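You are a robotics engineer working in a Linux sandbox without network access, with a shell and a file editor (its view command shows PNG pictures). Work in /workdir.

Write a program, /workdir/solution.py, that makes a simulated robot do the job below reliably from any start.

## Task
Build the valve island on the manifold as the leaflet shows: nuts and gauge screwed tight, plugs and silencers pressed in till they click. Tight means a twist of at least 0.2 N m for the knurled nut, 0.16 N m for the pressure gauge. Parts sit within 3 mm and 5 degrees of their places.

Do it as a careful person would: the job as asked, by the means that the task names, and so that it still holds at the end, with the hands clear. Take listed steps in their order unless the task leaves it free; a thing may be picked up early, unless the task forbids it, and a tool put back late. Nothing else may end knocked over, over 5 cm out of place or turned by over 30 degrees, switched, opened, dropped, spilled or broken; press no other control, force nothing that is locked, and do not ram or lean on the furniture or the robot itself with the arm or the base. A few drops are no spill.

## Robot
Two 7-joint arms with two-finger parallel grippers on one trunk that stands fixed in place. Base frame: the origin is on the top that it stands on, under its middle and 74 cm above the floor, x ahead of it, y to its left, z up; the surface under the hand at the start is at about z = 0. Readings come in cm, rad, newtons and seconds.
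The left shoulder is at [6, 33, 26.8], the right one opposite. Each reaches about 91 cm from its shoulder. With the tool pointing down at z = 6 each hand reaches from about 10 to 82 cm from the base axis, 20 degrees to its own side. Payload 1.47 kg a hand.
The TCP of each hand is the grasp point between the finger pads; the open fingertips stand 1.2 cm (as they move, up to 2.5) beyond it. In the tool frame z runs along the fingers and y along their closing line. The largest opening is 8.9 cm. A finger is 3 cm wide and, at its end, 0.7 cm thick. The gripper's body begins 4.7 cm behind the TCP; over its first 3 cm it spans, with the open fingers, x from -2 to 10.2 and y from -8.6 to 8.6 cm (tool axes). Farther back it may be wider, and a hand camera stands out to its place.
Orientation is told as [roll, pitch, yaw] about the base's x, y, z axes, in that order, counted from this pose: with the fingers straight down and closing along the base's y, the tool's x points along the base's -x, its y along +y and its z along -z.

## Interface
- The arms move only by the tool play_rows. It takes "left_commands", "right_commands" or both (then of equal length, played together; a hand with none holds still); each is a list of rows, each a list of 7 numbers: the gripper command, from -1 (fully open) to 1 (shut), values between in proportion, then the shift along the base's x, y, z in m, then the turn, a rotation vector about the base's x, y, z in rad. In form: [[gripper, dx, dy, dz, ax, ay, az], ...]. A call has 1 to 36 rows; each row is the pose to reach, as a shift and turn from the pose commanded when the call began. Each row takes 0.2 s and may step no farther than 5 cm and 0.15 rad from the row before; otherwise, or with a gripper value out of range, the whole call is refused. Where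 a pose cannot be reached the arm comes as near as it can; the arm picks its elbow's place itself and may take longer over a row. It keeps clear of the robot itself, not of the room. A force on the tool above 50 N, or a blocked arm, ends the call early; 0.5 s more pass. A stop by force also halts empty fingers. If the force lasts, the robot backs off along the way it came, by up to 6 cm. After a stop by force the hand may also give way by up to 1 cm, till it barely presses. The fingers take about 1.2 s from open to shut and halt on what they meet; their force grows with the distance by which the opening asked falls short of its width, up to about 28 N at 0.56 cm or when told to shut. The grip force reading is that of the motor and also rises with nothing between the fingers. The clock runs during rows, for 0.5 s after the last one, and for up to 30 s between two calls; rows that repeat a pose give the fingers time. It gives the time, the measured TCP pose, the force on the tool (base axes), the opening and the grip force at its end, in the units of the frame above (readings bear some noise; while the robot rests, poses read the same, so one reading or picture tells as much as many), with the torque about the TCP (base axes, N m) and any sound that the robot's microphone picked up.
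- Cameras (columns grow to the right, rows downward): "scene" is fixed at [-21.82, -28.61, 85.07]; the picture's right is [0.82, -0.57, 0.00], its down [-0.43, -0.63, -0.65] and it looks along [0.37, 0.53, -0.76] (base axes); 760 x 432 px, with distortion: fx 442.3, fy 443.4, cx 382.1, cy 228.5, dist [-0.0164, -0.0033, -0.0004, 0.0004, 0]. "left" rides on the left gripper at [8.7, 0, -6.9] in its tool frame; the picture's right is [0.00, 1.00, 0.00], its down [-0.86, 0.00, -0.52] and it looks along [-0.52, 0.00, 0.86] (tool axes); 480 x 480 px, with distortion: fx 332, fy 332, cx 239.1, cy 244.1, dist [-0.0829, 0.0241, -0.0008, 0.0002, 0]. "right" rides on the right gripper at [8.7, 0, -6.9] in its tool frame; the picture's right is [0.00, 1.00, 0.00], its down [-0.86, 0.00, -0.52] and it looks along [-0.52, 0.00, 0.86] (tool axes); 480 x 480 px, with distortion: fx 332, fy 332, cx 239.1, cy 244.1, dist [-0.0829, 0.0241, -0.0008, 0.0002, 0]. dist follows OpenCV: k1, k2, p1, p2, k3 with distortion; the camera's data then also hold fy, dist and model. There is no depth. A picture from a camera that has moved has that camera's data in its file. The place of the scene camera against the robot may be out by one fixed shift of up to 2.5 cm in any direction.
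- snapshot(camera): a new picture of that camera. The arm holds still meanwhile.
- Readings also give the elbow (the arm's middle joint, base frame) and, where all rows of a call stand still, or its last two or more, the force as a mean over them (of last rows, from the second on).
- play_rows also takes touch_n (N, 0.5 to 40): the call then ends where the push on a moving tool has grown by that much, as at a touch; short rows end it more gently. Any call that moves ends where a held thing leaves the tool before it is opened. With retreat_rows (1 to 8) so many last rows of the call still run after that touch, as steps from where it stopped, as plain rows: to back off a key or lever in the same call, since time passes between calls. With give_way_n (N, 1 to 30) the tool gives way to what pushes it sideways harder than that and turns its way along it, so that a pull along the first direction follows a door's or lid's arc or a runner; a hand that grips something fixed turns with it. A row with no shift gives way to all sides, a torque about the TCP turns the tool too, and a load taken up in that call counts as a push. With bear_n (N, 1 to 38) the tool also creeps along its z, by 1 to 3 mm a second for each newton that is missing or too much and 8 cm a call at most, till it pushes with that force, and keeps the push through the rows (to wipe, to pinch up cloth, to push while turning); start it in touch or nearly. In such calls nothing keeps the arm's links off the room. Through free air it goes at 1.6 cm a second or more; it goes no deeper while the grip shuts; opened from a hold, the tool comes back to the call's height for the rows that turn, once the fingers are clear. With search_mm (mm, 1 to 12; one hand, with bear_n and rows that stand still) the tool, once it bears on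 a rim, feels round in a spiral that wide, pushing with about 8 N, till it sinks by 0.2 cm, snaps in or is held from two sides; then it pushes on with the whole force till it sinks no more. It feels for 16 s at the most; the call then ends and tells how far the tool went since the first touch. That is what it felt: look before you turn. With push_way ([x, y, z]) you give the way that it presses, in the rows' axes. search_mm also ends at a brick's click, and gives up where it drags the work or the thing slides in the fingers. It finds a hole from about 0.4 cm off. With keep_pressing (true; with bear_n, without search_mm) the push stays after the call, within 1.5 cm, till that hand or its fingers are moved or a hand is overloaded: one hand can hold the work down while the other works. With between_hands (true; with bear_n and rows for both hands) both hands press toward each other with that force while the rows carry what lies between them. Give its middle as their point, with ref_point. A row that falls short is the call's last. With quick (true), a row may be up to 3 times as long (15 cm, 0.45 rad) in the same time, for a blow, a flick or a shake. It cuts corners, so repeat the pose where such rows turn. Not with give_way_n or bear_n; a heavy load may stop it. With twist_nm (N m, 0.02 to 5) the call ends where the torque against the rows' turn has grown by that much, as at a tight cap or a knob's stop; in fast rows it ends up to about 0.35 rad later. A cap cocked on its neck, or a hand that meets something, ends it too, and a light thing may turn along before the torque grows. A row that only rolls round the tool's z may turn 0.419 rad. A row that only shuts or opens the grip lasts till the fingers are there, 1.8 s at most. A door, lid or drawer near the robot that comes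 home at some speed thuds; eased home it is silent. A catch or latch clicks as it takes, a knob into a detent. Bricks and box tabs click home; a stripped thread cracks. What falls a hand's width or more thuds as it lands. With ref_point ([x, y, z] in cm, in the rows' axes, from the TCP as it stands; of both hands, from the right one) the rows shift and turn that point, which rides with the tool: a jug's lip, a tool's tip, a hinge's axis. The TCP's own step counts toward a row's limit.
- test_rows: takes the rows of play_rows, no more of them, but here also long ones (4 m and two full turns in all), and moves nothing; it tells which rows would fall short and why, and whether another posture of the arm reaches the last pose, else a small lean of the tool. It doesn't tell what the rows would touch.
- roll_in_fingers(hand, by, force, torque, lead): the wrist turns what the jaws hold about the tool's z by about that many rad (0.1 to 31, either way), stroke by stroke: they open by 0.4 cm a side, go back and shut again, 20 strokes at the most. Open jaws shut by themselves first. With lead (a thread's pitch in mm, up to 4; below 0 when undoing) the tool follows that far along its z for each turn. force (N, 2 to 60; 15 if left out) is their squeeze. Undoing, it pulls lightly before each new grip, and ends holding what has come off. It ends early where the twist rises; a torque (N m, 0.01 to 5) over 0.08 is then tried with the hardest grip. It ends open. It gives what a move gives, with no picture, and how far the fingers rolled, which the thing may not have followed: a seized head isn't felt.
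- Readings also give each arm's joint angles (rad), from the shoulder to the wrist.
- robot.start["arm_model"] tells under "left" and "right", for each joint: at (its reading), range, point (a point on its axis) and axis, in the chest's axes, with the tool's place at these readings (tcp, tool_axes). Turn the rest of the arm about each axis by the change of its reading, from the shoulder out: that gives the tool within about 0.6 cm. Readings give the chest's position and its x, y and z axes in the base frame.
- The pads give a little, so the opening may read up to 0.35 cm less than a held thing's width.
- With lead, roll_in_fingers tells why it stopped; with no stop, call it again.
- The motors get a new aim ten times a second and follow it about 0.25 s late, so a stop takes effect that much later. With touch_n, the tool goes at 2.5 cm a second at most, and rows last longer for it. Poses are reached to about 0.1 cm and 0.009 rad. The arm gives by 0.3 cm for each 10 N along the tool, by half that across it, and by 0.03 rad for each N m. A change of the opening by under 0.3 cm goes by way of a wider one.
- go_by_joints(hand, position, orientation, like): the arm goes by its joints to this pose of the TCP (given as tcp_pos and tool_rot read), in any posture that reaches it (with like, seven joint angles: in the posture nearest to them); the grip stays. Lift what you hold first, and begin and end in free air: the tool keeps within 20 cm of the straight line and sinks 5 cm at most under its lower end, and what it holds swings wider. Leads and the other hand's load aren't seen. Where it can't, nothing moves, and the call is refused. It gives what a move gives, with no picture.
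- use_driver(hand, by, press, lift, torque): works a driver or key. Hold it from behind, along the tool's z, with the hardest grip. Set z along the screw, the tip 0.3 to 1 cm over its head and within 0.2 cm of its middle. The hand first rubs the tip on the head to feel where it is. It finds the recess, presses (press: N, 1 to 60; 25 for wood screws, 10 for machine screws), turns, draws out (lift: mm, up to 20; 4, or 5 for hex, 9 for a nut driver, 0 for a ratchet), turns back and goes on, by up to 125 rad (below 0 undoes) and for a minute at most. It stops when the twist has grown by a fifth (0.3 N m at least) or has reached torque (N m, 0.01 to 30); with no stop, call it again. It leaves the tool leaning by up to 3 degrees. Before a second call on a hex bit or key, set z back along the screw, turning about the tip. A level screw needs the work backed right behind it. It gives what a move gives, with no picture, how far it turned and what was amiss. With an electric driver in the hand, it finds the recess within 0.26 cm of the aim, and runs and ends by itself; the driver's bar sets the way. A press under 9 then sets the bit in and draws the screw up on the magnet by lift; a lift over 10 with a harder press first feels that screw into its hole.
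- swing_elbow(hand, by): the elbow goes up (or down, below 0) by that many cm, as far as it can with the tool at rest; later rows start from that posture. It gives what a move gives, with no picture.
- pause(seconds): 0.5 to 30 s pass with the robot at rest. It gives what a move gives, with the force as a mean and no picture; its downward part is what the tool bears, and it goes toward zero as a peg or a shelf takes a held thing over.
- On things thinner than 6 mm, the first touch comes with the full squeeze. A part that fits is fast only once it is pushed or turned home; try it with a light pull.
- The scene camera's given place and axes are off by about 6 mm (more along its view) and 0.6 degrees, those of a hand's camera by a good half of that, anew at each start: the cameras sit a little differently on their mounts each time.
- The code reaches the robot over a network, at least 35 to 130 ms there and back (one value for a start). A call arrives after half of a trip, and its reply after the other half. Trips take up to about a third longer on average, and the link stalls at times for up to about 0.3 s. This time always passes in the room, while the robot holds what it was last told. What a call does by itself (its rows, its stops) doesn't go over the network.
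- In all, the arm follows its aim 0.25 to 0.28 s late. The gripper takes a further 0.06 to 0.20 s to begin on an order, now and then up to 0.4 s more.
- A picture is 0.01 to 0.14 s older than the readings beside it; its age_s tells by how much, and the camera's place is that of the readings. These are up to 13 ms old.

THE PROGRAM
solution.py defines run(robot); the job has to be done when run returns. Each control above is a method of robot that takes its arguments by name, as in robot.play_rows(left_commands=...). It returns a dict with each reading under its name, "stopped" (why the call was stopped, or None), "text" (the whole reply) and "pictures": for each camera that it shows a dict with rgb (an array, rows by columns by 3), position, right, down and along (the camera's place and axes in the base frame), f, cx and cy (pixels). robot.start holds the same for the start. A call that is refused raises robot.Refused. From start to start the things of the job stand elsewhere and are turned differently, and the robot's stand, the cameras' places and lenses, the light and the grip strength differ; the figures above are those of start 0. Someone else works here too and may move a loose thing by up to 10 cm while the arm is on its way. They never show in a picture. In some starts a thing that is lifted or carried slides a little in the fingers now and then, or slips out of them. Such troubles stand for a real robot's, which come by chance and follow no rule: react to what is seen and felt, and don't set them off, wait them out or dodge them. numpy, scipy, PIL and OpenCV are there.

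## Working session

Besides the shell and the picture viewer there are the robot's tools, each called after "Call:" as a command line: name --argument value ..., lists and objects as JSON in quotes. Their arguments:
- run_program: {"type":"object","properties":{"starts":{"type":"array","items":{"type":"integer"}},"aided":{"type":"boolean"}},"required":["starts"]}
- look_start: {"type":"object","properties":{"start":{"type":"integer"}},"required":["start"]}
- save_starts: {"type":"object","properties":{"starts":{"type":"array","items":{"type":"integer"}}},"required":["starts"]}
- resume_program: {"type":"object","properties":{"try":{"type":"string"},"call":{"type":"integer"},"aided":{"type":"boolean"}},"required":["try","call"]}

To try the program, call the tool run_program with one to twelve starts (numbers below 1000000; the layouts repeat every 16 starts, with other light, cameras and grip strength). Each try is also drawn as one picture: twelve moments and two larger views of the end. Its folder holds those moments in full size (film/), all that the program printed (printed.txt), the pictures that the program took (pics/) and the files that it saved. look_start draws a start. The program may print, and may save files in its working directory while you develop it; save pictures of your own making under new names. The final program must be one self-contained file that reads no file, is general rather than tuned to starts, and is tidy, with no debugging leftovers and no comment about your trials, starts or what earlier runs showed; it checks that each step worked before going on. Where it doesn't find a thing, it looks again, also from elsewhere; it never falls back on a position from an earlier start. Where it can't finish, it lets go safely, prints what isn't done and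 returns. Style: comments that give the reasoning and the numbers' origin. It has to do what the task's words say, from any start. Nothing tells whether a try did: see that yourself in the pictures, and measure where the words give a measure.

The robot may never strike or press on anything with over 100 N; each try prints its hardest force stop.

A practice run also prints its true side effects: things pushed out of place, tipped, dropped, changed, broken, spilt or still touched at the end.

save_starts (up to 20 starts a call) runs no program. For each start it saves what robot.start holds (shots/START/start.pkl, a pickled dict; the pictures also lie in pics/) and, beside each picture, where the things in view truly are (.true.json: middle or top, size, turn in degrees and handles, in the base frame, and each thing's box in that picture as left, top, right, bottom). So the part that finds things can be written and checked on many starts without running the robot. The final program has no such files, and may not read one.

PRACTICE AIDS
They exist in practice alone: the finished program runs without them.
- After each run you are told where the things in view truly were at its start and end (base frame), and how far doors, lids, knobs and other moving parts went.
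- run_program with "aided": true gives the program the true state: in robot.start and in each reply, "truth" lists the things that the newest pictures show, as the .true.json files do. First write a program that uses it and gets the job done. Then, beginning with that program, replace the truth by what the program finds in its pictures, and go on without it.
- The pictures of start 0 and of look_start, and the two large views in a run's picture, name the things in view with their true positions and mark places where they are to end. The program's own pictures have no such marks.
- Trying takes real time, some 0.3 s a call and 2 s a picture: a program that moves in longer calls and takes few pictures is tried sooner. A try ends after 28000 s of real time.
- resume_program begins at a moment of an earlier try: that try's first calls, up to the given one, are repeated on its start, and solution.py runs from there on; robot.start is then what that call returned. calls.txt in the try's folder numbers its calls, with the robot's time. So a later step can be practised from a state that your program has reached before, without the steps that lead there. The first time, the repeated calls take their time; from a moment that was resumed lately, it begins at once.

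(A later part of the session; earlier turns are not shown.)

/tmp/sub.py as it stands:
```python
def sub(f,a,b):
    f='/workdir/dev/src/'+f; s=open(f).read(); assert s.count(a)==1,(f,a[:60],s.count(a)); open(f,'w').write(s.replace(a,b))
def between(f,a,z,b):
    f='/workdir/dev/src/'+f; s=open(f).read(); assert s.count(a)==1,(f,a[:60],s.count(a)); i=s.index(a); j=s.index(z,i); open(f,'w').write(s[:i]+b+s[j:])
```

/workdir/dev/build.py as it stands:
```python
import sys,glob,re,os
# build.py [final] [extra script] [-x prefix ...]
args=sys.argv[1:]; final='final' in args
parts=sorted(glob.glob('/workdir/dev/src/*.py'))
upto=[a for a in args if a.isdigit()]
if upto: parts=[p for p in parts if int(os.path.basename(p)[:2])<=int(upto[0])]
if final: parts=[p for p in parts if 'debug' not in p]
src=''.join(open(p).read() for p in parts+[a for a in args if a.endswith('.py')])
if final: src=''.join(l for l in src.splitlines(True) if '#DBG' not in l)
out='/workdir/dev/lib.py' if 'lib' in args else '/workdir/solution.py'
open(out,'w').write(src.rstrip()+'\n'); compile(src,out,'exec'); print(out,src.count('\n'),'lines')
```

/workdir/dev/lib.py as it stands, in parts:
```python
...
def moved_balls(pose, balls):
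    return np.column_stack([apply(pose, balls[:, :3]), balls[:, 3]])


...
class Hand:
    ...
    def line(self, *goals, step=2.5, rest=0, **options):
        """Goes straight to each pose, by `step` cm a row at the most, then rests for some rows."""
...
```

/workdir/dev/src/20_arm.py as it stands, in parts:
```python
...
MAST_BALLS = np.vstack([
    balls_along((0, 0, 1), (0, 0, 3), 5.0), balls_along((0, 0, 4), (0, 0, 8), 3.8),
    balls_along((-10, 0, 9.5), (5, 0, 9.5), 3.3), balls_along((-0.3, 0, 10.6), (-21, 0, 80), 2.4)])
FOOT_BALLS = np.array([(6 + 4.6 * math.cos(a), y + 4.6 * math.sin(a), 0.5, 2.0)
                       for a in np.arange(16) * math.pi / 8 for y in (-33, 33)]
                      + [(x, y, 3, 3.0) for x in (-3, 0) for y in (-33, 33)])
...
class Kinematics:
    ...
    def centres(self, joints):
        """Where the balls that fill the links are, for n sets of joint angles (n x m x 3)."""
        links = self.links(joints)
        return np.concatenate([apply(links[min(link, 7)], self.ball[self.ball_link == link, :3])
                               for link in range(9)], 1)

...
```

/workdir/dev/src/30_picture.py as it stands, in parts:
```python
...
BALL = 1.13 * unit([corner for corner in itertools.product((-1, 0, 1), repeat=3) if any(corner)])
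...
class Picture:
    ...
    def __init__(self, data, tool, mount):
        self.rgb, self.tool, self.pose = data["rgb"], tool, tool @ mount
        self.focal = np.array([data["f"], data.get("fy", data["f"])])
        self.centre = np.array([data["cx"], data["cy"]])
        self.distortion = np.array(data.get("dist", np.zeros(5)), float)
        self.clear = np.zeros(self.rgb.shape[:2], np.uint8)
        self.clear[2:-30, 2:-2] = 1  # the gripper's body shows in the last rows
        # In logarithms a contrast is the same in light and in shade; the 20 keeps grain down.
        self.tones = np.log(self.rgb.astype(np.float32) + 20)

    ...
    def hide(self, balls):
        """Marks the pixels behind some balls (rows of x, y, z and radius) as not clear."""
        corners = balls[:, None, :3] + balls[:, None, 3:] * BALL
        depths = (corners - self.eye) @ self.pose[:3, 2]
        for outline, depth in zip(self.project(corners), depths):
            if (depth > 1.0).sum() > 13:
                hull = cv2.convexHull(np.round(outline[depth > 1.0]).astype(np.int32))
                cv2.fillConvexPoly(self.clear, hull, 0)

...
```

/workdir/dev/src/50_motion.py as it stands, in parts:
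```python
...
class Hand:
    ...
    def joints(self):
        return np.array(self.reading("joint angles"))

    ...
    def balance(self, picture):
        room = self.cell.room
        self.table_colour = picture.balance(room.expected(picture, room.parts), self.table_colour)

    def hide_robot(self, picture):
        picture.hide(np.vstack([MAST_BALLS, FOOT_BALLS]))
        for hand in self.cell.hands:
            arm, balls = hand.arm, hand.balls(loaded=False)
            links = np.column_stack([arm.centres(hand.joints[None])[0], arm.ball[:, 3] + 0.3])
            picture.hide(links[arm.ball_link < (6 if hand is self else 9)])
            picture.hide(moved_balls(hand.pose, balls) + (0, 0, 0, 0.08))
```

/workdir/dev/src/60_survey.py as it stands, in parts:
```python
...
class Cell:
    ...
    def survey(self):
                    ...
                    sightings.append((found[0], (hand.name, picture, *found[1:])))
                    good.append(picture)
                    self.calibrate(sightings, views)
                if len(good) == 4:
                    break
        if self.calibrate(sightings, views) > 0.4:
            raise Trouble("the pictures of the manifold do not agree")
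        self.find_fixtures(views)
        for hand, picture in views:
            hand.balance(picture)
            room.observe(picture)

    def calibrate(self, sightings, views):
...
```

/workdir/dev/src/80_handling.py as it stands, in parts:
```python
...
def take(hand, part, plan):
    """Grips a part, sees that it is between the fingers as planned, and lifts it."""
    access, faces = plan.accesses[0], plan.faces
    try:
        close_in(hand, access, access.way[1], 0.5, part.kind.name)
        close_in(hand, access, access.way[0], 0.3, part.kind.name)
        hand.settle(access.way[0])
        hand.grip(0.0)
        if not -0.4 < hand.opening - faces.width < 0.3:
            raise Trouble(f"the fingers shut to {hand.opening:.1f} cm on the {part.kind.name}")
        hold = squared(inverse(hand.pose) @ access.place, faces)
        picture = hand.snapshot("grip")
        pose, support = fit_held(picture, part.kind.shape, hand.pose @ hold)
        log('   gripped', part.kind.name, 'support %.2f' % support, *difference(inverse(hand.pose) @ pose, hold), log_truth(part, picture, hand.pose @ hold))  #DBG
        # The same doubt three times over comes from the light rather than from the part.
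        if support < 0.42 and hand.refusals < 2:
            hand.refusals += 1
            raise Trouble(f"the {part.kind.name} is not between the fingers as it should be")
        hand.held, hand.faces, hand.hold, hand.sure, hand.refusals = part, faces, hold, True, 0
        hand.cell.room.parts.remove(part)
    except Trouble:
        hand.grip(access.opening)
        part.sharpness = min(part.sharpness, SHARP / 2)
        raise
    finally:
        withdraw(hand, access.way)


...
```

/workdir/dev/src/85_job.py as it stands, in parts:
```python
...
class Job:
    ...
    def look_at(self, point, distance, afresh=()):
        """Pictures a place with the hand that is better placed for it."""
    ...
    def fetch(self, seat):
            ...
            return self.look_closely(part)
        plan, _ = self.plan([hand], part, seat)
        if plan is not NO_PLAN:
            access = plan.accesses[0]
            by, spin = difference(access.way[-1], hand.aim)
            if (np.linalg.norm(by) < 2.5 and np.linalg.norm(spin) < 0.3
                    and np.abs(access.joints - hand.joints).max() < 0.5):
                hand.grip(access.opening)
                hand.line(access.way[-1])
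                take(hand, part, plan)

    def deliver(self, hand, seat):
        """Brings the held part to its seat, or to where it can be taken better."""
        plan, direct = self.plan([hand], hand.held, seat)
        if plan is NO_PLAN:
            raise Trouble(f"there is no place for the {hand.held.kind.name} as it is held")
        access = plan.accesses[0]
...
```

View /tmp/a.png

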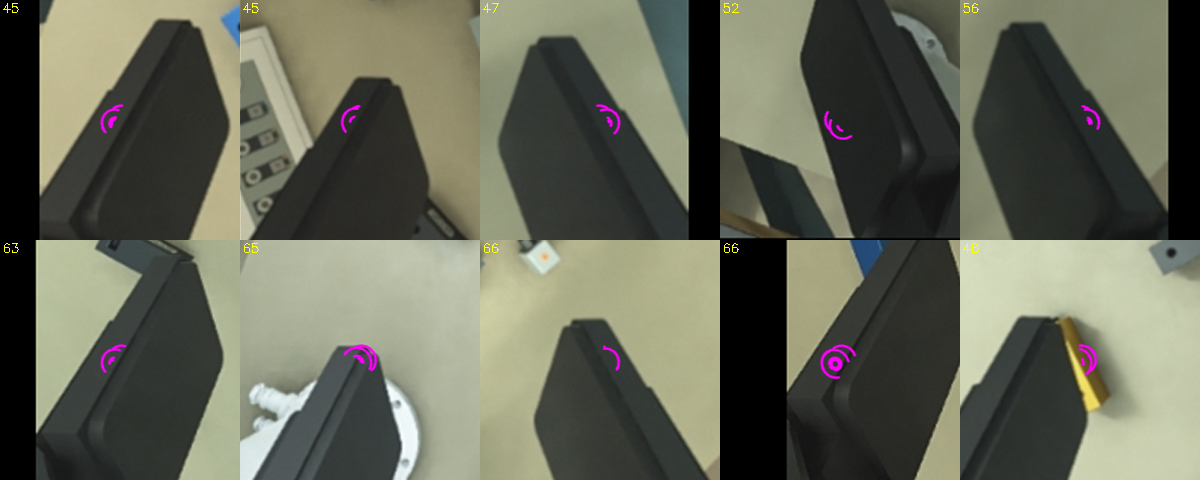

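```bash
cd /workdir && export OMP_NUM_THREADS=1 OPENBLAS_NUM_THREADS=1 && python - <<'EOF'
import sys; sys.path.insert(0,'/tmp')
from sub import *
between('50_motion.py',"    def hide_robot(self, picture):","\n\n\n" ,'''    def hide_robot(self, picture):
        balls = [MAST_BALLS, FOOT_BALLS]
        for hand in self.cell.hands:
            arm = hand.arm
            links = np.column_stack([arm.centres(hand.joints[None])[0], arm.ball[:, 3] + 0.3])
            balls += [links[arm.ball_link < (6 if hand is self else 9)],
                      moved_balls(hand.pose, hand.balls(loaded=False)) + (0, 0, 0, 0.08)]
        picture.hide(np.vstack(balls))''')
sub('30_picture.py',"""        corners = balls[:, None, :3] + balls[:, None, 3:] * BALL
""","""        self.hidden = balls
        corners = balls[:, None, :3] + balls[:, None, 3:] * BALL
""")
sub('30_picture.py',"""        # In logarithms""","""        self.hidden = None
        # In logarithms""")
sub('60_survey.py',"""        for hand, picture in views:
            hand.balance(picture)
""","""        for hand, picture in views:
            picture.hide(picture.hidden)  # once more, since the camera's place has been corrected
            hand.balance(picture)
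""")
EOF
sed -i 's/log(.pic.,os.path.basename(P.f)); h.balance(P)/log("pic",os.path.basename(P.f)); P.hide(P.hidden); h.balance(P)/' /tmp/k4.py
python dev/build.py lib; time python /tmp/k4.py '02[03]_start4[57]' '02[03]_start5[26]' '023_start6*' | cut -c1-330; cat dev/src/70_grasps*
```

```text
/workdir/dev/lib.py 2689 lines
45 26s leaf [24.2  -3.38] -0.02 sup ['0.45', '0.52'] [2, 2, 4, 1, 4, 2, 4] []
47 21s leaf [23.56 -4.35] -0.17 sup ['0.43', '0.88'] [2, 2, 4, 1, 4, 2, 4] ['BAD gold valve as gold valve e[-0.11 -0.57 -0.1 ] dyaw -180 tilt 0/0', 'extra gauge [ 41.28 -41.88   2.1 ] t90']
52 21s leaf [24.02 -4.15] 0.14 sup ['0.71', '0.92'] [2, 2, 4, 1, 4, 2, 4] []
56 24s leaf [ 21.67 -10.35] 0.13 sup ['0.71', '0.84'] [2, 2, 4, 1, 4, 2, 4] ['BAD coil as coil e[ 0.03 -0.03 -0.02] dyaw -1 tilt 180/0', 'BAD silencer as silencer e[-0.25 -0.08  1.93] dyaw 37 tilt 0/0']
63 24s leaf [23.36 -4.37] -0.16 sup ['0.56', '0.97'] [2, 2, 4, 1, 4, 2, 4] ['extra gauge [ 41.29 -41.71   2.1 ] t90']
65 15s leaf [19.4  -3.74] 0.09 sup ['0.62', '0.91'] [2, 2, 4, 1, 4, 2, 4] ['BAD plug as plug e[0.14 0.27 0.49] dyaw -76 tilt 0/90']
66 18s leaf [22.81 -2.93] -0.02 sup ['0.58', '0.87'] [2, 2, 4, 1, 4, 2, 4] []
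# --------------------------------------------------------------------------------------
# Choosing a hand, a grasp and the arm's posture. Costs are in points: a plain grasp from
# above in the open has about 1, and one that is only just possible about 10.
# --------------------------------------------------------------------------------------
class Faces:
    """Two opposite sides of a part that the pads can hold, and the patch that both offer."""

    def __init__(self, middle, axis, width, patch, cost=0.0, best=0.0):
        self.pose = shift(middle) @ {"x": turn(Z, math.pi / 2), "y": np.eye(4),
                                     "z": turn(X, math.pi / 2)}[axis]
        self.width, self.half, self.cost = width, np.array(patch) / 2, cost
        self.best = best * X  # where on the patch the grip does most good


# Long parts are held between their middle and their hole. The other pairs of faces serve to
# right a part that lies on its side.
VALVE_FACES = [Faces((0, 0, 1.49), "y", 2.56, (8.36, 2.98), best=1.0),
               Faces((-2.7, 0, 1.49), "z", 2.98, (2.4, 2.56), cost=1)]
FACES = {
    BLUE_VALVE: VALVE_FACES, GOLD_VALVE: VALVE_FACES,
    COIL: [Faces((0, 0, 1.38), "y", 2.79, (7.58, 2.75), best=0.9),
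           Faces((0, 0, 1.38), "z", 2.75, (7.58, 2.79), cost=1)],
    PLUG: [Faces((0, 0, 1.98), "y", 2.2, (2.4, 2.39)),
           Faces((-0.535, 0, 2.0), "x", 3.47, (1.2, 1.2), cost=2),
           Faces((0, 0, 1.585), "z", 3.17, (0.75, 1.15), cost=2)],
    NUT: [Faces((0, 0, 1.05), "y", 2.5, (0, 1.1))],
    SILENCER: [Faces((0, 0, 2.8), "y", 1.6, (0, 2.8))],
    GAUGE: [Faces((0, 0, 2.9), "y", 4.2, (0, 1.7))],
}


def plane_grid(half, counts):
    x, z = np.meshgrid(*(np.linspace(-h, h, n) for h, n in zip(half, counts)))
    return np.column_stack([x.ravel(), np.zeros(x.size), z.ravel()])


class Grasps:
    """Ways of holding a part: the tool's poses in its frame, with their faces and costs.

    Grasps of one group differ a little in where the pads lie, and not in how the tool is turned.
    """

    def __init__(self, tools, faces, costs, groups, leeway=0.1):
        self.tools, self.faces = np.array(tools), np.array(faces)
        self.leeway = leeway  # clearance to spare for a grasp that comes out a little different
        self.costs, self.groups = np.array(costs, float), np.array(groups)
        self.widths = np.array([pair.width for pair in faces])


@functools.lru_cache(maxsize=None)
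def grasps_for(kind):
    """Grasps from all round each pair of faces, rated by how much of them the pads cover."""
    rows, groups, body = [], itertools.count(1, 3), kind.solid(np.eye(4), 0.3)
    for faces in FACES[kind]:
        patch = plane_grid(faces.half, (25, 15))
        tips = plane_grid(faces.half + (0.9, 0.2), (11 if faces.half[0] else 7, 13))
        most = min(1.0, 2.7 / max(2 * faces.half[0], 0.1))
        balls = hand_balls(faces.width + 1.2)
        palm = balls[balls[:, 2] < -2]
        for angle, side in itertools.product(np.arange(24) * math.pi / 12, (0, math.pi)):
            tool = turn(Y, angle) @ FINGERS_DOWN @ turn(Z, side)
            across, _, along = np.moveaxis((patch - tips[:, None]) @ tool[:3, :3], -1, 0)
            covered = (np.abs(across) < 1.35) & (along < 0) & (along > -3.2)
            share = np.minimum(covered.mean(1) / most, 1)
            weights = covered / np.maximum(covered.sum(1, keepdims=True), 1)
            costs = (faces.cost + 2.5 * (1 - share) + 0.5 * np.abs((weights * across).sum(1))
                     + 0.25 * np.linalg.norm(weights @ patch - faces.best, axis=1))
            tools = faces.pose @ shift(tips) @ tool @ shift(-fingertip(faces.width) * Z)
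            good = (share > 0.28) & (clearance(apply(tools, palm[:, :3]), palm[:, 3], [body]) > 0)
            group = next(groups) + np.clip(np.round((tips - faces.best)[:, 0] / 4.5), -1, 1).astype(int)
            rows += [(tools[i], faces, costs[i], group[i]) for i in np.flatnonzero(good)]
    return Grasps(*zip(*rows))


def same_poses(kind, pose):
    """The poses that a part may be taken to have: a round one can be held at any spin."""
    count = 1 if not kind.round else 16 if abs(pose[2, 2]) > 0.99 else 2
    return pose @ turn(Z, np.arange(count) * math.tau / count)


# A way of getting at a part: its pose, the tool's poses from the part out to where it hovers,
# the joint angles there, and how far the fingers stand open.
Access = collections.namedtuple("Access", "cost place way joints opening")


class Site:
    """Where a part is taken or left: the poses that it may have there, and the hand's way out,
    which rises straight up and then draws back along the fingers."""

    def __init__(self, places, rise, back, margins=(0.8, 0.5), lean_cost=0.5):
        self.places, self.rise, self.back = places, rise, back
        self.margins = margins  # by how much the fingers stand wider than the part, best first
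        self.lean_cost = lean_cost

    def ways(self, tools):
        risen = shift(self.rise * Z) @ tools
        return np.array([tools, risen, risen @ shift(-self.back / 2 * Z), risen @ shift(-self.back * Z)])

    def admits(self, grasps, most_lean):
        """At which places each grasp has its pads side by side, leans little enough, and leaves
        the hand above the table. This is quick, and rules out most of them."""
        rows = self.places[:, 2] @ grasps.tools  # the tool's axes and origin, upward
        fit = (-rows[..., 2] > math.cos(most_lean)) & (np.abs(rows[..., 1]) < 0.1)
        for width in set(grasps.widths):
            some, balls = fit & (grasps.widths == width)[:, None], hand_balls(width)
            fit[some] = (rows[some][:, :3] @ balls[:, :3].T - balls[:, 3]).min(1) > -rows[some][:, 3]
        return fit

    def tightness(self, grasps, chosen, admitted, solids):
        """Cost and opening for the chosen grasps at each place, as far as the hand alone goes."""
        tools, widths, fit = grasps.tools[chosen], grasps.widths[chosen], admitted[chosen]
        costs, openings = np.full(fit.shape, np.inf), np.zeros(fit.shape)
        for width, (rank, margin) in itertools.product(set(widths), enumerate(self.margins)):
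            row, place = np.nonzero(fit & (widths == width)[:, None] & np.isinf(costs))
            ways = self.ways(self.places[place] @ tools[row])
            slack = way_slack(ways, width, width + margin, solids, grasps.leeway)
            row, place, slack = (values[slack > grasps.leeway] for values in (row, place, slack))
            costs[row, place] = 0.7 * rank + 1.2 * np.maximum(0.5 - slack, 0)
            openings[row, place] = width + margin
        return costs, openings

    def accesses(self, hand, kind, grasps, chosen, admitted, solids):
        """The hand's best access for each of the chosen grasps that has one."""
        tightness, openings = self.tightness(grasps, chosen, admitted, solids)
        row, place = np.nonzero(np.isfinite(tightness))
        index = chosen[row]
        ways = self.ways(self.places[place] @ grasps.tools[index])
        (costs, joints), leans = arm_costs(hand, ways), lean_of(ways[0])
        costs += tightness[row, place] + 2 * leans ** 2 + self.lean_cost * (leans > 0.1)
        found, load = {}, kind.balls
        for i in np.argsort(costs)[:np.isfinite(costs).sum()]:
            if index[i] not in found:
                carried = apply(ways[2:, i] @ inverse(grasps.tools[index[i]]), load[:, :3])
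                if clearance(carried, load[:, 3], solids).min() > 0:
                    found[index[i]] = Access(costs[i], self.places[place[i]], ways[:, i], joints[i],
                                             openings[row[i], place[i]])
        return found


def way_slack(ways, width, opening, solids, needed):
    """Least clearance of the hand along each of some ways, shut on a width or open."""
    balls = np.vstack([hand_balls(width), hand_balls(opening)])
    tips = balls[:, 2] > fingertip(opening) - 0.5
    slack = np.full(ways.shape[1], AMPLE)
    # Most ways fail at the fingertips, so those are tried first.
    checks = ([(ways[0], balls[tips], solids)]
              + [(tools, hand_balls(opening), solids + COLUMNS) for tools in ways]
              + [(tools, hand_balls(FULL_OPENING), GUARDED) for tools in ways])
    for tools, some, against in checks:
        alive = np.flatnonzero(slack > needed)
        centres = apply(tools[alive], some[:, :3])
        slack[alive] = np.minimum(slack[alive], clearance(centres, some[:, 3], against))
    return slack


def strain(joints):
    """Cost of a posture. The robot swings the elbow once the last joint is beyond 1.7 rad; the
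    arm is soft when stretched and near itself when folded; a straight wrist has to whirl."""
    elbow, wrist, roll = joints[..., 3], np.abs(joints[..., 5]), np.abs(joints[..., 6])
    return (1.5 * np.maximum(roll - 1.7, 0) + 4 * np.maximum(1.2 - elbow, 0)
            + 12 * np.maximum(elbow - 2.97, 0) + 10 * np.maximum(0.35 - wrist, 0))


def arm_costs(hand, ways, postures=POSTURES):
    """Cost of the arm's best posture for each of some ways, and its joint angles at their ends."""
    other_arm = hand.other.arm.solids(hand.other.parking_place())
    solids, balls = hand.cell.room.solids() + other_arm, hand_balls(FULL_OPENING)
    costs, ends = np.full(ways.shape[1], np.inf), np.zeros((ways.shape[1], 7))
    apart = np.min([clearance(apply(tools, balls[:, :3]), balls[:, 3], other_arm) for tools in ways], 0)
    for posture in postures:
        base = 2 * abs(posture[0]) + 1.5 * posture[1]
        index = np.flatnonzero((costs > base) & (apart > 0))
        joints, worst = None, np.zeros(len(index))
        for tools in ways:
            if not len(index):
                break
            last = joints
            joints, valid = hand.arm.solve(tools[index], posture, seed=last)
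            if last is not None:
                valid &= np.abs(joints - last).max(1) < 0.9
            index, joints, worst = index[valid], joints[valid], worst[valid]
            if len(index):
                slack = hand.arm.clearance(joints, solids)
                worst = np.maximum(worst, strain(joints) + 0.5 * (AMPLE - slack))
                index, joints, worst = (values[slack > 0.3] for values in (index, joints, worst))
        if len(index):
            total = (base + worst + 0.3 * (AMPLE - apart[index])
                     + 0.25 * effort(joints - hand.joints) + hand.reluctance(joints))
            better = total < costs[index]
            costs[index[better]], ends[index[better]] = total[better], joints[better]
    return costs, ends


# A hand with its access to each of one or two sites, by the same grasp.
Plan = collections.namedtuple("Plan", "cost hand faces accesses")
NO_PLAN = Plan(np.inf, None, None, None)


def shortlist(grasps, sites, admitted, solids, limit):
    """Of each group the grasp that does best at all the sites, as far as the hand alone goes.
    The cheap ones are tried first, which mostly rules out the rest."""
    bounds, best = np.full(grasps.groups.max() + 1, limit), {}
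    left = np.flatnonzero(np.all([fit.any(1) for fit in admitted], 0))
    left = left[np.lexsort((grasps.costs[left], grasps.groups[left]))]
    ranks = np.arange(len(left)) - np.searchsorted(grasps.groups[left], grasps.groups[left])
    for low, high in ((0, 3), (3, 12), (12, 40), (40, np.inf)):
        batch = left[(ranks >= low) & (ranks < high)]
        totals = grasps.costs[batch]
        for site, fit in sorted(zip(sites, admitted), key=lambda pair: len(pair[0].places)):
            hopeful = totals < bounds[grasps.groups[batch]]
            batch = batch[hopeful]
            totals = totals[hopeful] + site.tightness(grasps, batch, fit, solids)[0].min(1)
        for index, group, total in zip(batch, grasps.groups[batch], totals):
            if total < bounds[group]:
                bounds[group], best[group] = total, index
    return np.array(list(best.values()), int)


def plan_grasp(hands, kind, grasps, sites, solids):
    """The best hand and grasp that serve at all these sites. Leaning ones are slow to go
    through, so they are only tried where no plain one does well."""
    best = NO_PLAN
    for most_lean, enough in ((0.1, 3.5), (0.6, 5.0), (1.6, np.inf)):
        admitted = [site.admits(grasps, most_lean) for site in sites]
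        chosen = shortlist(grasps, sites, admitted, solids, best.cost)
        for hand in hands:
            left, found = chosen, []
            for site, fit in zip(sites, admitted):
                found.append(site.accesses(hand, kind, grasps, left, fit, solids))
                left = np.array(list(found[-1]), int)
            for index in left:
                accesses = [by_grasp[index] for by_grasp in found]
                cost = grasps.costs[index] + sum(access.cost for access in accesses)
                if cost < best.cost:
                    best = Plan(cost, hand, grasps.faces[index], accesses)
        if best.cost < enough:
            break
    return best


real	1m23.032s
user	2m24.646s
sys	0m2.620s
```

```bash
cd /workdir && python - <<'EOF'
import sys; sys.path.insert(0,'/tmp')
from sub import *
sub('85_job.py',"""                hand.line(access.way[-1])
                take(hand, part, plan)
""","""                hand.line(access.way[-1])
                try:
                    take(hand, part, plan)
                except Trouble:
                    if part in self.room.parts:  # it may have been moved at the last moment
                        self.look_at(part.middle, 30, [part])
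                    raise
""")
sub('80_handling.py',"support < 0.42 and hand.refusals","support < 0.38 and hand.refusals")
EOF
python dev/build.py
```

```text
/workdir/solution.py 2694 lines
```

Call:
run_program --starts '[72,73,74,75,82,81,71,78,76,70]' --aided true

```text
start 72: the program ran to its end; ended at 1451 s after 744 calls; force stops 0; side effects: none; picture: runs/024_start72/film.png
truly, at the start (base frame, cm): blue lift valve middle [43.7, 30.1, 1.8], turned -35.0 degrees; black coil middle [8.1, -8.7, 1.4], turned 76.0 degrees; gold stroke valve middle [38.3, -12.6, 1.8], turned -146.0 degrees; black coil middle [32.3, 12.2, 1.4], turned 85.0 degrees; gold stroke valve middle [35.8, 37.4, 1.8], turned -13.0 degrees; black coil middle [14.7, 7.3, 1.4], turned 31.0 degrees; blue lift valve middle [36.6, 1.9, 1.8], turned -15.0 degrees; black coil middle [11.7, 24.3, 1.4], turned -59.0 degrees; knurled nut middle [31.8, -42.0, 2.8], turned -94.0 degrees; grey plug middle [33.1, -28.2, 1.6], turned -98.0 degrees; knurled nut middle [33.6, -47.5, 2.8], turned -105.0 degrees; grey plug middle [45.8, -58.3, 1.6], turned 99.0 degrees; knurled nut middle [26.1, -47.7, 2.8], turned -102.0 degrees; grey plug middle [15.7, -44.1, 1.6], turned 139.0 degrees; knurled nut middle [26.5, -52.6, 2.8], turned -112.0 degrees; grey plug middle [18.2, -60.7, 1.6], turned -126.0 degrees
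truly, at the end (base frame, cm): blue lift valve middle [25.7, -24.4, 4.6], turned -90.0 degrees; black coil middle [26.2, -7.6, 7.2], turned -90.0 degrees; gold stroke valve middle [25.8, -13.2, 4.6], turned -90.0 degrees; black coil middle [26.2, -18.8, 7.2], turned -90.0 degrees; gold stroke valve middle [25.8, -18.8, 4.6], turned -90.0 degrees; black coil middle [26.2, -13.2, 7.2], turned -90.0 degrees; blue lift valve middle [25.8, -7.6, 4.6], turned -90.0 degrees; black coil middle [26.2, -24.4, 7.2], turned -90.0 degrees; knurled nut middle [28.4, -7.6, 9.4], turned -44.0 degrees; grey plug middle [23.3, -7.6, 9.4], turned -90.0 degrees; knurled nut middle [28.4, -13.2, 9.4], turned -57.0 degrees; grey plug middle [23.2, -13.2, 9.4], turned -90.0 degrees; knurled nut middle [28.4, -24.4, 9.4], turned -56.0 degrees; grey plug middle [23.3, -24.4, 9.4], turned -91.0 degrees; knurled nut middle [28.4, -18.8, 9.4], turned -66.0 degrees; grey plug middle [23.3, -18.8, 9.4], turned -90.0 degrees
The valve island is built.
done 19 1451.4

start 73: the program ran to its end; ended at 1422 s after 766 calls; force stops 0; side effects: none; picture: runs/024_start73/film.png
truly, at the start (base frame, cm): blue lift valve middle [36.4, -1.2, 1.8], turned 120.0 degrees; black coil middle [5.5, 18.3, 1.4], turned 130.0 degrees; gold stroke valve middle [45.7, 14.0, 1.8], turned -58.0 degrees; black coil middle [23.1, 14.9, 1.4], turned -21.0 degrees; gold stroke valve middle [23.6, 44.7, 1.8], turned 49.0 degrees; black coil middle [37.2, 35.1, 1.4], turned -89.0 degrees; blue lift valve middle [33.3, 13.5, 1.8], turned 67.0 degrees; black coil middle [34.8, 24.0, 1.4], turned -139.0 degrees; knurled nut middle [20.1, -36.3, 2.8], turned -96.0 degrees; grey plug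 middle [11.1, -52.9, 1.6], turned -168.0 degrees; knurled nut middle [28.3, -38.9, 2.8], turned -74.0 degrees; grey plug middle [30.6, -23.7, 1.6], turned -141.0 degrees; knurled nut middle [19.8, -45.8, 2.8], turned -64.0 degrees; grey plug middle [10.3, -46.7, 1.6], turned 36.0 degrees; knurled nut middle [28.1, -46.5, 2.8], turned -71.0 degrees; white silencer middle [6.6, -11.7, 2.3], turned -125.0 degrees
truly, at the end (base frame, cm): blue lift valve middle [20.8, -2.6, 4.6], turned -90.0 degrees; black coil middle [21.2, -19.4, 7.2], turned -90.0 degrees; gold stroke valve middle [20.8, -8.2, 4.6], turned -90.0 degrees; black coil middle [21.2, -8.2, 7.2], turned -90.0 degrees; gold stroke valve middle [20.8, -13.8, 4.6], turned -90.0 degrees; black coil middle [21.2, -13.8, 7.2], turned -90.0 degrees; blue lift valve middle [20.8, -19.4, 4.6], turned -90.0 degrees; black coil middle [21.2, -2.6, 7.2], turned -90.0 degrees; knurled nut middle [23.4, -13.8, 9.4], turned 116.0 degrees; grey plug middle [18.3, -13.8, 9.4], turned -90.0 degrees; knurled nut middle [23.4, -2.6, 9.4], turned -29.0 degrees; grey plug middle [18.3, -8.2, 9.4], turned -90.0 degrees; knurled nut middle [23.4, -19.4, 9.4], turned -67.0 degrees; grey plug middle [18.3, -19.3, 9.5], turned -91.0 degrees; knurled nut middle [23.4, -8.2, 9.4], turned -4.0 degrees; grey plug middle [18.3, -2.6, 9.4], turned -90.0 degrees
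The valve island is built.
done 19 1422.2

start 74: the program ran to its end; ended at 259 s after 120 calls; force stops 0; side effects: none; picture: runs/024_start74/film.png
truly, at the start (base frame, cm): blue lift valve middle [20.0, 32.1, 1.8], turned 85.0 degrees; black coil middle [6.7, 9.2, 1.4], turned 101.0 degrees; gold stroke valve middle [44.3, 55.3, 1.8], turned 67.0 degrees; black coil middle [24.8, 60.5, 1.4], turned 2.0 degrees; black coil middle [39.6, 42.8, 1.4], turned 76.0 degrees; blue lift valve middle [10.5, 24.5, 1.8], turned -77.0 degrees; black coil middle [30.8, 36.2, 1.4], turned 173.0 degrees; knurled nut middle [29.6, -22.1, 2.8], turned -88.0 degrees; grey plug middle [9.0, -19.4, 1.8], turned 94.0 degrees; knurled nut middle [21.0, -22.3, 2.8], turned -87.0 degrees; grey plug middle [9.0, -8.7, 1.6], turned 93.0 degrees; knurled nut middle [21.5, -30.5, 2.8], turned -54.0 degrees; grey plug middle [40.1, -29.5, 1.6], turned 135.0 degrees; knurled nut middle [26.1, -35.5, 2.8], turned -79.0 degrees; grey plug middle [30.5, -45.9, 1.6], turned 36.0 degrees; white silencer middle [33.3, -10.0, 2.3], turned 33.0 degrees
truly, at the end (base frame, cm): blue lift valve middle [20.7, 12.4, 4.6], turned -90.0 degrees; black coil middle [6.7, 9.2, 1.4], turned 101.0 degrees; gold stroke valve middle [20.7, 6.8, 4.6], turned -90.0 degrees; black coil middle [24.8, 60.5, 1.4], turned 2.0 degrees; gold stroke valve middle [20.8, 1.2, 4.6], turned -90.0 degrees; black coil middle [39.6, 42.8, 1.4], turned 76.0 degrees; blue lift valve middle [10.5, 24.5, 1.8], turned -77.0 degrees; black coil middle [30.8, 36.2, 1.4], turned 173.0 degrees; knurled nut middle [29.6, -22.1, 2.8], turned -88.0 degrees; grey plug middle [9.0, -19.4, 1.8],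 turned 94.0 degrees; knurled nut middle [21.0, -22.3, 2.8], turned -87.0 degrees; grey plug middle [9.0, -8.7, 1.6], turned 93.0 degrees; knurled nut middle [21.5, -30.5, 2.8], turned -54.0 degrees; grey plug middle [40.1, -29.5, 1.6], turned 135.0 degrees; knurled nut middle [26.1, -35.5, 2.8], turned -79.0 degrees; grey plug middle [30.5, -45.9, 1.6], turned 36.0 degrees
Stopped, gave up on the blue valve of station 4: no hand gets at a blue valve. Not done: blue valve of station 4, coil of station 1, coil of station 2, coil of station 3, coil of station 4, nut of station 1, nut of station 2, nut of station 3, nut of station 4, plug of station 1, plug of station 2, plug of station 3, plug of station 4, far silencer, near silencer, gauge.
done 3 259.2

start 75: the program ran to its end; ended at 1316 s after 687 calls; force stops 0; side effects: none; picture: runs/024_start75/film.png
truly, at the start (base frame, cm): blue lift valve middle [36.3, 17.7, 1.8], turned -169.0 degrees; black coil middle [27.5, 11.5, 1.4], turned 68.0 degrees; gold stroke valve middle [38.7, -5.1, 1.8], turned -127.0 degrees; black coil middle [40.2, -15.6, 1.4], turned 79.0 degrees; gold stroke valve middle [13.9, 23.1, 1.8], turned -139.0 degrees; black coil middle [49.8, 21.7, 1.4], turned 64.0 degrees; blue lift valve middle [34.4, 30.1, 1.8], turned -124.0 degrees; black coil middle [15.8, 13.3, 1.4], turned 30.0 degrees; knurled nut middle [35.8, -44.4, 2.8], turned -93.0 degrees; grey plug middle [14.0, -17.6, 1.6], turned -12.0 degrees; knurled nut middle [29.0, -46.8, 2.8], turned -69.0 degrees; grey plug middle [43.0, -50.0, 1.6], turned 84.0 degrees; knurled nut middle [32.4, -52.5, 2.8], turned -81.0 degrees; grey plug middle [45.9, -57.2, 1.6], turned 121.0 degrees; knurled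 nut middle [24.4, -57.1, 2.8], turned -105.0 degrees; white silencer middle [42.9, -39.1, 2.3], turned -125.0 degrees
truly, at the end (base frame, cm): blue lift valve middle [25.8, -7.6, 4.6], turned -90.0 degrees; black coil middle [26.2, -18.8, 7.2], turned -91.0 degrees; gold stroke valve middle [25.7, -13.2, 4.6], turned -90.0 degrees; black coil middle [26.2, -13.1, 7.2], turned -91.0 degrees; gold stroke valve middle [25.8, -18.8, 4.6], turned -90.0 degrees; black coil middle [26.2, -24.4, 7.2], turned -89.0 degrees; blue lift valve middle [25.8, -24.4, 4.6], turned -90.0 degrees; black coil middle [26.2, -7.6, 7.2], turned -90.0 degrees; knurled nut middle [28.4, -24.4, 9.4], turned -70.0 degrees; grey plug middle [23.3, -18.7, 9.4], turned -90.0 degrees; knurled nut middle [28.4, -18.8, 9.4], turned -19.0 degrees; grey plug middle [23.2, -7.5, 9.4], turned -90.0 degrees; knurled nut middle [28.4, -13.2, 9.4], turned -36.0 degrees; grey plug middle [23.2, -13.1, 9.4], turned -91.0 degrees; knurled nut middle [28.4, -7.6, 9.4], turned -19.0 degrees; grey plug middle [23.3, -24.4, 9.4], turned -90.0 degrees
The valve island is built.
done 19 1316.0

start 82: the program ran to its end; ended at 2236 s after 1081 calls; force stops 0; side effects: none; picture: runs/024_start82/film.png
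truly, at the start (base frame, cm): blue lift valve middle [40.9, 2.6, 1.8], turned 91.0 degrees; black coil middle [11.7, -5.4, 1.4], turned -60.0 degrees; gold stroke valve middle [10.3, -19.4, 1.8], turned -13.0 degrees; black coil middle [41.4, -17.7, 1.4], turned -89.0 degrees; gold stroke valve middle [4.6, 12.5, 1.8], turned -176.0 degrees; black coil middle [18.4, 24.7, 1.4], turned 133.0 degrees; blue lift valve middle [50.6, 8.5, 1.8], turned -2.0 degrees; black coil middle [30.3, 33.4, 1.4], turned -93.0 degrees; grey plug middle [41.9, -48.4, 1.8], turned -21.0 degrees; knurled nut middle [28.3, -49.7, 2.8], turned -92.0 degrees; grey plug middle [13.3, -48.6, 1.6], turned 175.0 degrees; knurled nut middle [27.4, -57.4, 2.8], turned -56.0 degrees; grey plug middle [17.7, -68.9, 1.6], turned 85.0 degrees; knurled nut middle [23.2, -49.9, 2.8], turned -93.0 degrees; grey plug middle [40.9, -39.8, 1.6], turned 99.0 degrees; white silencer middle [19.0, -57.5, 2.3], turned -23.0 degrees
truly, at the end (base frame, cm): blue lift valve middle [25.7, -29.4, 4.6], turned -90.0 degrees; black coil middle [26.2, -12.6, 7.2], turned -89.0 degrees; gold stroke valve middle [25.7, -18.2, 4.6], turned -90.0 degrees; black coil middle [26.2, -18.2, 7.2], turned -90.0 degrees; gold stroke valve middle [25.7, -23.8, 4.6], turned -90.0 degrees; black coil middle [26.2, -29.3, 7.2], turned -93.0 degrees; blue lift valve middle [25.7, -12.6, 4.6], turned -90.0 degrees; black coil middle [26.2, -23.8, 7.2], turned -90.0 degrees; knurled nut middle [28.4, -23.8, 9.4], turned -64.0 degrees; grey plug middle [41.9, -48.4, 1.8], turned -21.0 degrees; knurled nut middle [28.3, -29.4, 9.4], turned -143.0 degrees; grey plug middle [13.3, -48.6, 1.6], turned 175.0 degrees; knurled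 nut middle [28.4, -18.2, 9.4], turned 4.0 degrees; grey plug middle [17.7, -68.9, 1.6], turned 85.0 degrees; knurled nut middle [28.4, -12.6, 9.4], turned -23.0 degrees; grey plug middle [40.9, -39.8, 1.6], turned 99.0 degrees
Stopped, gave up on the nut of station 4: the nut of station 4 turns without getting tight. Not done: nut of station 4, plug of station 1, plug of station 2, plug of station 3, plug of station 4, far silencer, near silencer, gauge.
done 11 2236.2

start 81: the program ran to its end; ended at 1348 s after 691 calls; force stops 0; side effects: none; picture: runs/024_start81/film.png
truly, at the start (base frame, cm): blue lift valve middle [38.5, -16.0, 1.8], turned 159.0 degrees; black coil middle [35.6, 0.2, 1.4], turned -151.0 degrees; gold stroke valve middle [30.9, 23.5, 1.8], turned -88.0 degrees; black coil middle [42.1, 10.5, 1.4], turned -40.0 degrees; gold stroke valve middle [29.4, 32.8, 1.8], turned -37.0 degrees; black coil middle [49.3, 20.0, 1.4], turned 110.0 degrees; blue lift valve middle [8.8, -7.0, 1.8], turned 164.0 degrees; black coil middle [28.1, 11.4, 1.4], turned 107.0 degrees; knurled nut middle [35.7, -49.9, 2.8], turned -102.0 degrees; grey plug middle [20.1, -67.3, 1.6], turned 166.0 degrees; knurled nut middle [24.2, -53.5, 2.8], turned -100.0 degrees; grey plug middle [18.6, -15.3, 1.1], turned -168.0 degrees; knurled nut middle [29.5, -55.1, 2.8], turned -113.0 degrees; grey plug middle [38.6, -39.8, 1.6], turned -21.0 degrees; knurled nut middle [35.3, -55.6, 2.8], turned -81.0 degrees; grey plug middle [41.0, -63.2, 1.6], turned -97.0 degrees
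truly, at the end (base frame, cm): blue lift valve middle [25.8, -12.6, 4.6], turned -90.0 degrees; black coil middle [26.2, -18.2, 7.2], turned -90.0 degrees; gold stroke valve middle [25.8, -18.2, 4.6], turned -90.0 degrees; black coil middle [26.2, -23.8, 7.2], turned -90.0 degrees; gold stroke valve middle [25.8, -23.8, 4.6], turned -90.0 degrees; black coil middle [26.2, -29.4, 7.2], turned -90.0 degrees; blue lift valve middle [25.7, -29.4, 4.6], turned -90.0 degrees; black coil middle [26.2, -12.6, 7.2], turned -90.0 degrees; knurled nut middle [28.4, -18.2, 9.4], turned -137.0 degrees; grey plug middle [23.2, -23.8, 9.4], turned -90.0 degrees; knurled nut middle [28.4, -23.8, 9.4], turned -54.0 degrees; grey plug middle [23.2, -29.4, 9.4], turned -92.0 degrees; knurled nut middle [28.4, -29.4, 9.4], turned -67.0 degrees; grey plug middle [23.2, -18.2, 9.4], turned -90.0 degrees; knurled nut middle [28.4, -12.6, 9.4], turned -33.0 degrees; grey plug middle [23.3, -12.6, 9.4], turned -90.0 degrees
The valve island is built.
done 19 1348.4

start 71: the program ran to its end; ended at 1361 s after 687 calls; force stops 0; side effects: none; picture: runs/024_start71/film.png
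truly, at the start (base frame, cm): blue lift valve middle [41.5, -7.0, 1.8], turned -66.0 degrees; black coil middle [39.1, 3.7, 1.4], turned -85.0 degrees; gold stroke valve middle [27.2, 21.2, 1.8], turned 27.0 degrees; black coil middle [21.0, 37.0, 1.4], turned -55.0 degrees; gold stroke valve middle [8.6, 7.9, 1.8], turned 122.0 degrees; black coil middle [42.0, 14.2, 1.4], turned 16.0 degrees; blue lift valve middle [11.6, 16.9, 1.8], turned -55.0 degrees; black coil middle [40.4, 27.7, 1.4], turned -1.0 degrees; knurled nut middle [24.2, -35.7, 2.8], turned -87.0 degrees; grey plug middle [42.5, -50.4, 1.6], turned -84.0 degrees; knurled nut middle [24.2, -46.8, 2.8], turned -91.0 degrees; grey plug middle [32.8, -58.7, 1.8], turned 171.0 degrees; knurled nut middle [29.5, -43.7, 2.8], turned -116.0 degrees; grey plug middle [15.1, -49.0, 1.6], turned 130.0 degrees; knurled nut middle [35.8, -49.1, 2.8], turned -58.0 degrees; grey plug middle [33.9, -27.5, 1.6], turned -63.0 degrees
truly, at the end (base frame, cm): blue lift valve middle [25.8, -2.6, 4.6], turned -91.0 degrees; black coil middle [26.2, -2.6, 7.2], turned -90.0 degrees; gold stroke valve middle [25.8, -13.8, 4.6], turned -90.0 degrees; black coil middle [26.2, -19.4, 7.2], turned -90.0 degrees; gold stroke valve middle [25.7, -8.2, 4.6], turned -90.0 degrees; black coil middle [26.2, -8.2, 7.2], turned -90.0 degrees; blue lift valve middle [25.8, -19.4, 4.6], turned -90.0 degrees; black coil middle [26.2, -13.8, 7.2], turned -90.0 degrees; knurled nut middle [28.4, -19.4, 9.4], turned -135.0 degrees; grey plug middle [23.3, -2.6, 9.4], turned -90.0 degrees; knurled nut middle [28.4, -13.8, 9.4], turned -43.0 degrees; grey plug middle [23.2, -19.4, 9.4], turned -90.0 degrees; knurled nut middle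 [28.4, -2.6, 9.4], turned -48.0 degrees; grey plug middle [23.3, -13.8, 9.4], turned -89.0 degrees; knurled nut middle [28.4, -8.2, 9.4], turned -13.0 degrees; grey plug middle [23.2, -8.1, 9.4], turned -90.0 degrees
The valve island is built.
done 19 1361.2

start 78: the program ran to its end; ended at 1461 s after 716 calls; force stops 1, the hardest at 50 N; side effects: none; picture: runs/024_start78/film.png
truly, at the start (base frame, cm): blue lift valve middle [20.3, 29.5, 1.8], turned 89.0 degrees; black coil middle [46.3, 34.4, 1.4], turned -31.0 degrees; gold stroke valve middle [18.0, 66.6, 1.8], turned 178.0 degrees; black coil middle [47.1, 58.0, 1.4], turned -86.0 degrees; gold stroke valve middle [31.4, 63.2, 1.8], turned -98.0 degrees; black coil middle [6.5, 46.7, 1.4], turned -159.0 degrees; blue lift valve middle [31.8, 52.6, 1.8], turned 107.0 degrees; black coil middle [43.7, 72.4, 1.4], turned -103.0 degrees; knurled nut middle [28.0, -6.2, 2.8], turned -85.0 degrees; knurled nut middle [39.3, -8.7, 2.8], turned -97.0 degrees; grey plug middle [21.8, 9.6, 1.6], turned -140.0 degrees; knurled nut middle [38.8, -13.4, 2.8], turned -83.0 degrees; grey plug middle [45.2, 4.8, 1.1], turned 109.0 degrees; knurled nut middle [32.5, -12.1, 2.8], turned -111.0 degrees; grey plug middle [48.9, -5.7, 1.6], turned 27.0 degrees; white silencer middle [54.0, -5.6, 2.3], turned -49.0 degrees
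truly, at the end (base frame, cm): blue lift valve middle [30.7, 32.4, 4.6], turned -90.0 degrees; black coil middle [31.2, 32.4, 7.2], turned -90.0 degrees; gold stroke valve middle [30.7, 21.2, 4.6], turned -89.0 degrees; black coil middle [31.2, 26.8, 7.2], turned -90.0 degrees; gold stroke valve middle [30.7, 26.8, 4.6], turned -90.0 degrees; black coil middle [31.2, 15.6, 7.2], turned -90.0 degrees; blue lift valve middle [30.7, 15.6, 4.6], turned -90.0 degrees; black coil middle [31.2, 21.2, 7.2], turned -90.0 degrees; knurled nut middle [33.4, 21.2, 9.4], turned -67.0 degrees; grey plug middle [28.3, 21.2, 9.4], turned -91.0 degrees; knurled nut middle [33.4, 32.4, 9.4], turned -74.0 degrees; grey plug middle [28.2, 32.4, 9.4], turned -90.0 degrees; knurled nut middle [33.4, 15.6, 9.4], turned -89.0 degrees; grey plug middle [28.2, 15.6, 9.4], turned -91.0 degrees; knurled nut middle [33.4, 26.8, 9.4], turned -92.0 degrees; grey plug middle [28.2, 26.8, 9.4], turned -90.0 degrees
The valve island is built.
done 19 1461.0

start 76: the program ran to its end; ended at 1325 s after 673 calls; force stops 0; side effects: none; picture: runs/024_start76/film.png
truly, at the start (base frame, cm): blue lift valve middle [12.8, 2.0, 1.8], turned 77.0 degrees; black coil middle [33.7, 10.4, 1.4], turned 56.0 degrees; gold stroke valve middle [25.0, 18.6, 1.8], turned 7.0 degrees; black coil middle [6.4, 15.8, 1.4], turned 57.0 degrees; gold stroke valve middle [40.7, 6.8, 1.8], turned 2.0 degrees; black coil middle [23.7, 36.6, 1.4], turned -79.0 degrees; blue lift valve middle [41.4, 27.0, 1.8], turned 9.0 degrees; black coil middle [46.1, 35.8, 1.4], turned -80.0 degrees; knurled nut middle [36.0, -39.2, 2.8], turned -91.0 degrees; grey plug middle [37.7, -58.1,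 1.6], turned -133.0 degrees; knurled nut middle [27.2, -41.1, 2.8], turned -102.0 degrees; grey plug middle [21.1, -60.9, 1.6], turned 89.0 degrees; knurled nut middle [27.2, -46.5, 2.8], turned -69.0 degrees; grey plug middle [42.1, -50.9, 1.1], turned 128.0 degrees; knurled nut middle [33.6, -51.7, 2.8], turned -109.0 degrees; grey plug middle [34.3, -26.5, 1.6], turned -25.0 degrees
truly, at the end (base frame, cm): blue lift valve middle [25.8, -2.6, 4.6], turned -90.0 degrees; black coil middle [26.2, -8.2, 7.2], turned -90.0 degrees; gold stroke valve middle [25.7, -8.2, 4.6], turned -90.0 degrees; black coil middle [26.2, -19.4, 7.2], turned -90.0 degrees; gold stroke valve middle [25.7, -13.8, 4.6], turned -90.0 degrees; black coil middle [26.2, -13.8, 7.2], turned -90.0 degrees; blue lift valve middle [25.8, -19.4, 4.6], turned -90.0 degrees; black coil middle [26.2, -2.6, 7.2], turned -90.0 degrees; knurled nut middle [28.4, -2.6, 9.4], turned -47.0 degrees; grey plug middle [23.3, -2.7, 9.4], turned -90.0 degrees; knurled nut middle [28.4, -13.8, 9.4], turned -58.0 degrees; grey plug middle [23.3, -13.8, 9.4], turned -90.0 degrees; knurled nut middle [28.4, -19.4, 9.4], turned -21.0 degrees; grey plug middle [23.2, -19.4, 9.4], turned -90.0 degrees; knurled nut middle [28.4, -8.2, 9.4], turned -43.0 degrees; grey plug middle [23.3, -8.2, 9.4], turned -89.0 degrees
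The valve island is built.
done 19 1325.4

start 70: the program ran to its end; ended at 1404 s after 712 calls; force stops 0; side effects: none; picture: runs/024_start70/film.png
truly, at the start (base frame, cm): blue lift valve middle [34.3, 36.5, 1.8], turned 76.0 degrees; black coil middle [31.5, 13.2, 1.4], turned 1.0 degrees; gold stroke valve middle [15.1, -4.1, 1.8], turned 14.0 degrees; black coil middle [41.6, 2.6, 1.4], turned 174.0 degrees; gold stroke valve middle [6.5, 18.2, 1.8], turned -173.0 degrees; black coil middle [18.1, 14.3, 1.4], turned 48.0 degrees; blue lift valve middle [8.9, 6.8, 1.8], turned -170.0 degrees; black coil middle [56.1, 4.3, 1.4], turned -112.0 degrees; knurled nut middle [24.2, -37.1, 2.8], turned -93.0 degrees; grey plug middle [12.6, -14.4, 1.6], turned -96.0 degrees; knurled nut middle [33.8, -42.8, 2.8], turned -81.0 degrees; grey plug middle [33.3, -27.3, 1.6], turned -86.0 degrees; knurled nut middle [30.4, -48.2, 2.8], turned -99.0 degrees; grey plug middle [42.2, -49.2, 1.6], turned 65.0 degrees; knurled nut middle [27.8, -42.6, 2.8], turned -93.0 degrees; grey plug middle [42.2, -41.6, 1.1], turned 106.0 degrees
truly, at the end (base frame, cm): blue lift valve middle [25.8, -19.4, 4.6], turned -90.0 degrees; black coil middle [26.2, -13.8, 7.2], turned -90.0 degrees; gold stroke valve middle [25.8, -8.2, 4.6], turned -90.0 degrees; black coil middle [26.2, -8.2, 7.2], turned -90.0 degrees; gold stroke valve middle [25.8, -13.8, 4.6], turned -90.0 degrees; black coil middle [26.2, -2.6, 7.2], turned -90.0 degrees; blue lift valve middle [25.8, -2.6, 4.6], turned -90.0 degrees; black coil middle [26.2, -19.4, 7.2], turned -90.0 degrees; knurled nut middle [28.4, -19.4, 9.4], turned -137.0 degrees; grey plug middle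 [23.3, -13.9, 9.4], turned -90.0 degrees; knurled nut middle [28.4, -2.6, 9.4], turned -45.0 degrees; grey plug middle [23.2, -8.2, 9.4], turned -90.0 degrees; knurled nut middle [28.4, -8.2, 9.4], turned -29.0 degrees; grey plug middle [23.3, -2.6, 9.4], turned -89.0 degrees; knurled nut middle [28.4, -13.8, 9.4], turned -43.0 degrees; grey plug middle [23.2, -19.3, 9.5], turned -91.0 degrees
The valve island is built.
done 19 1404.4
```

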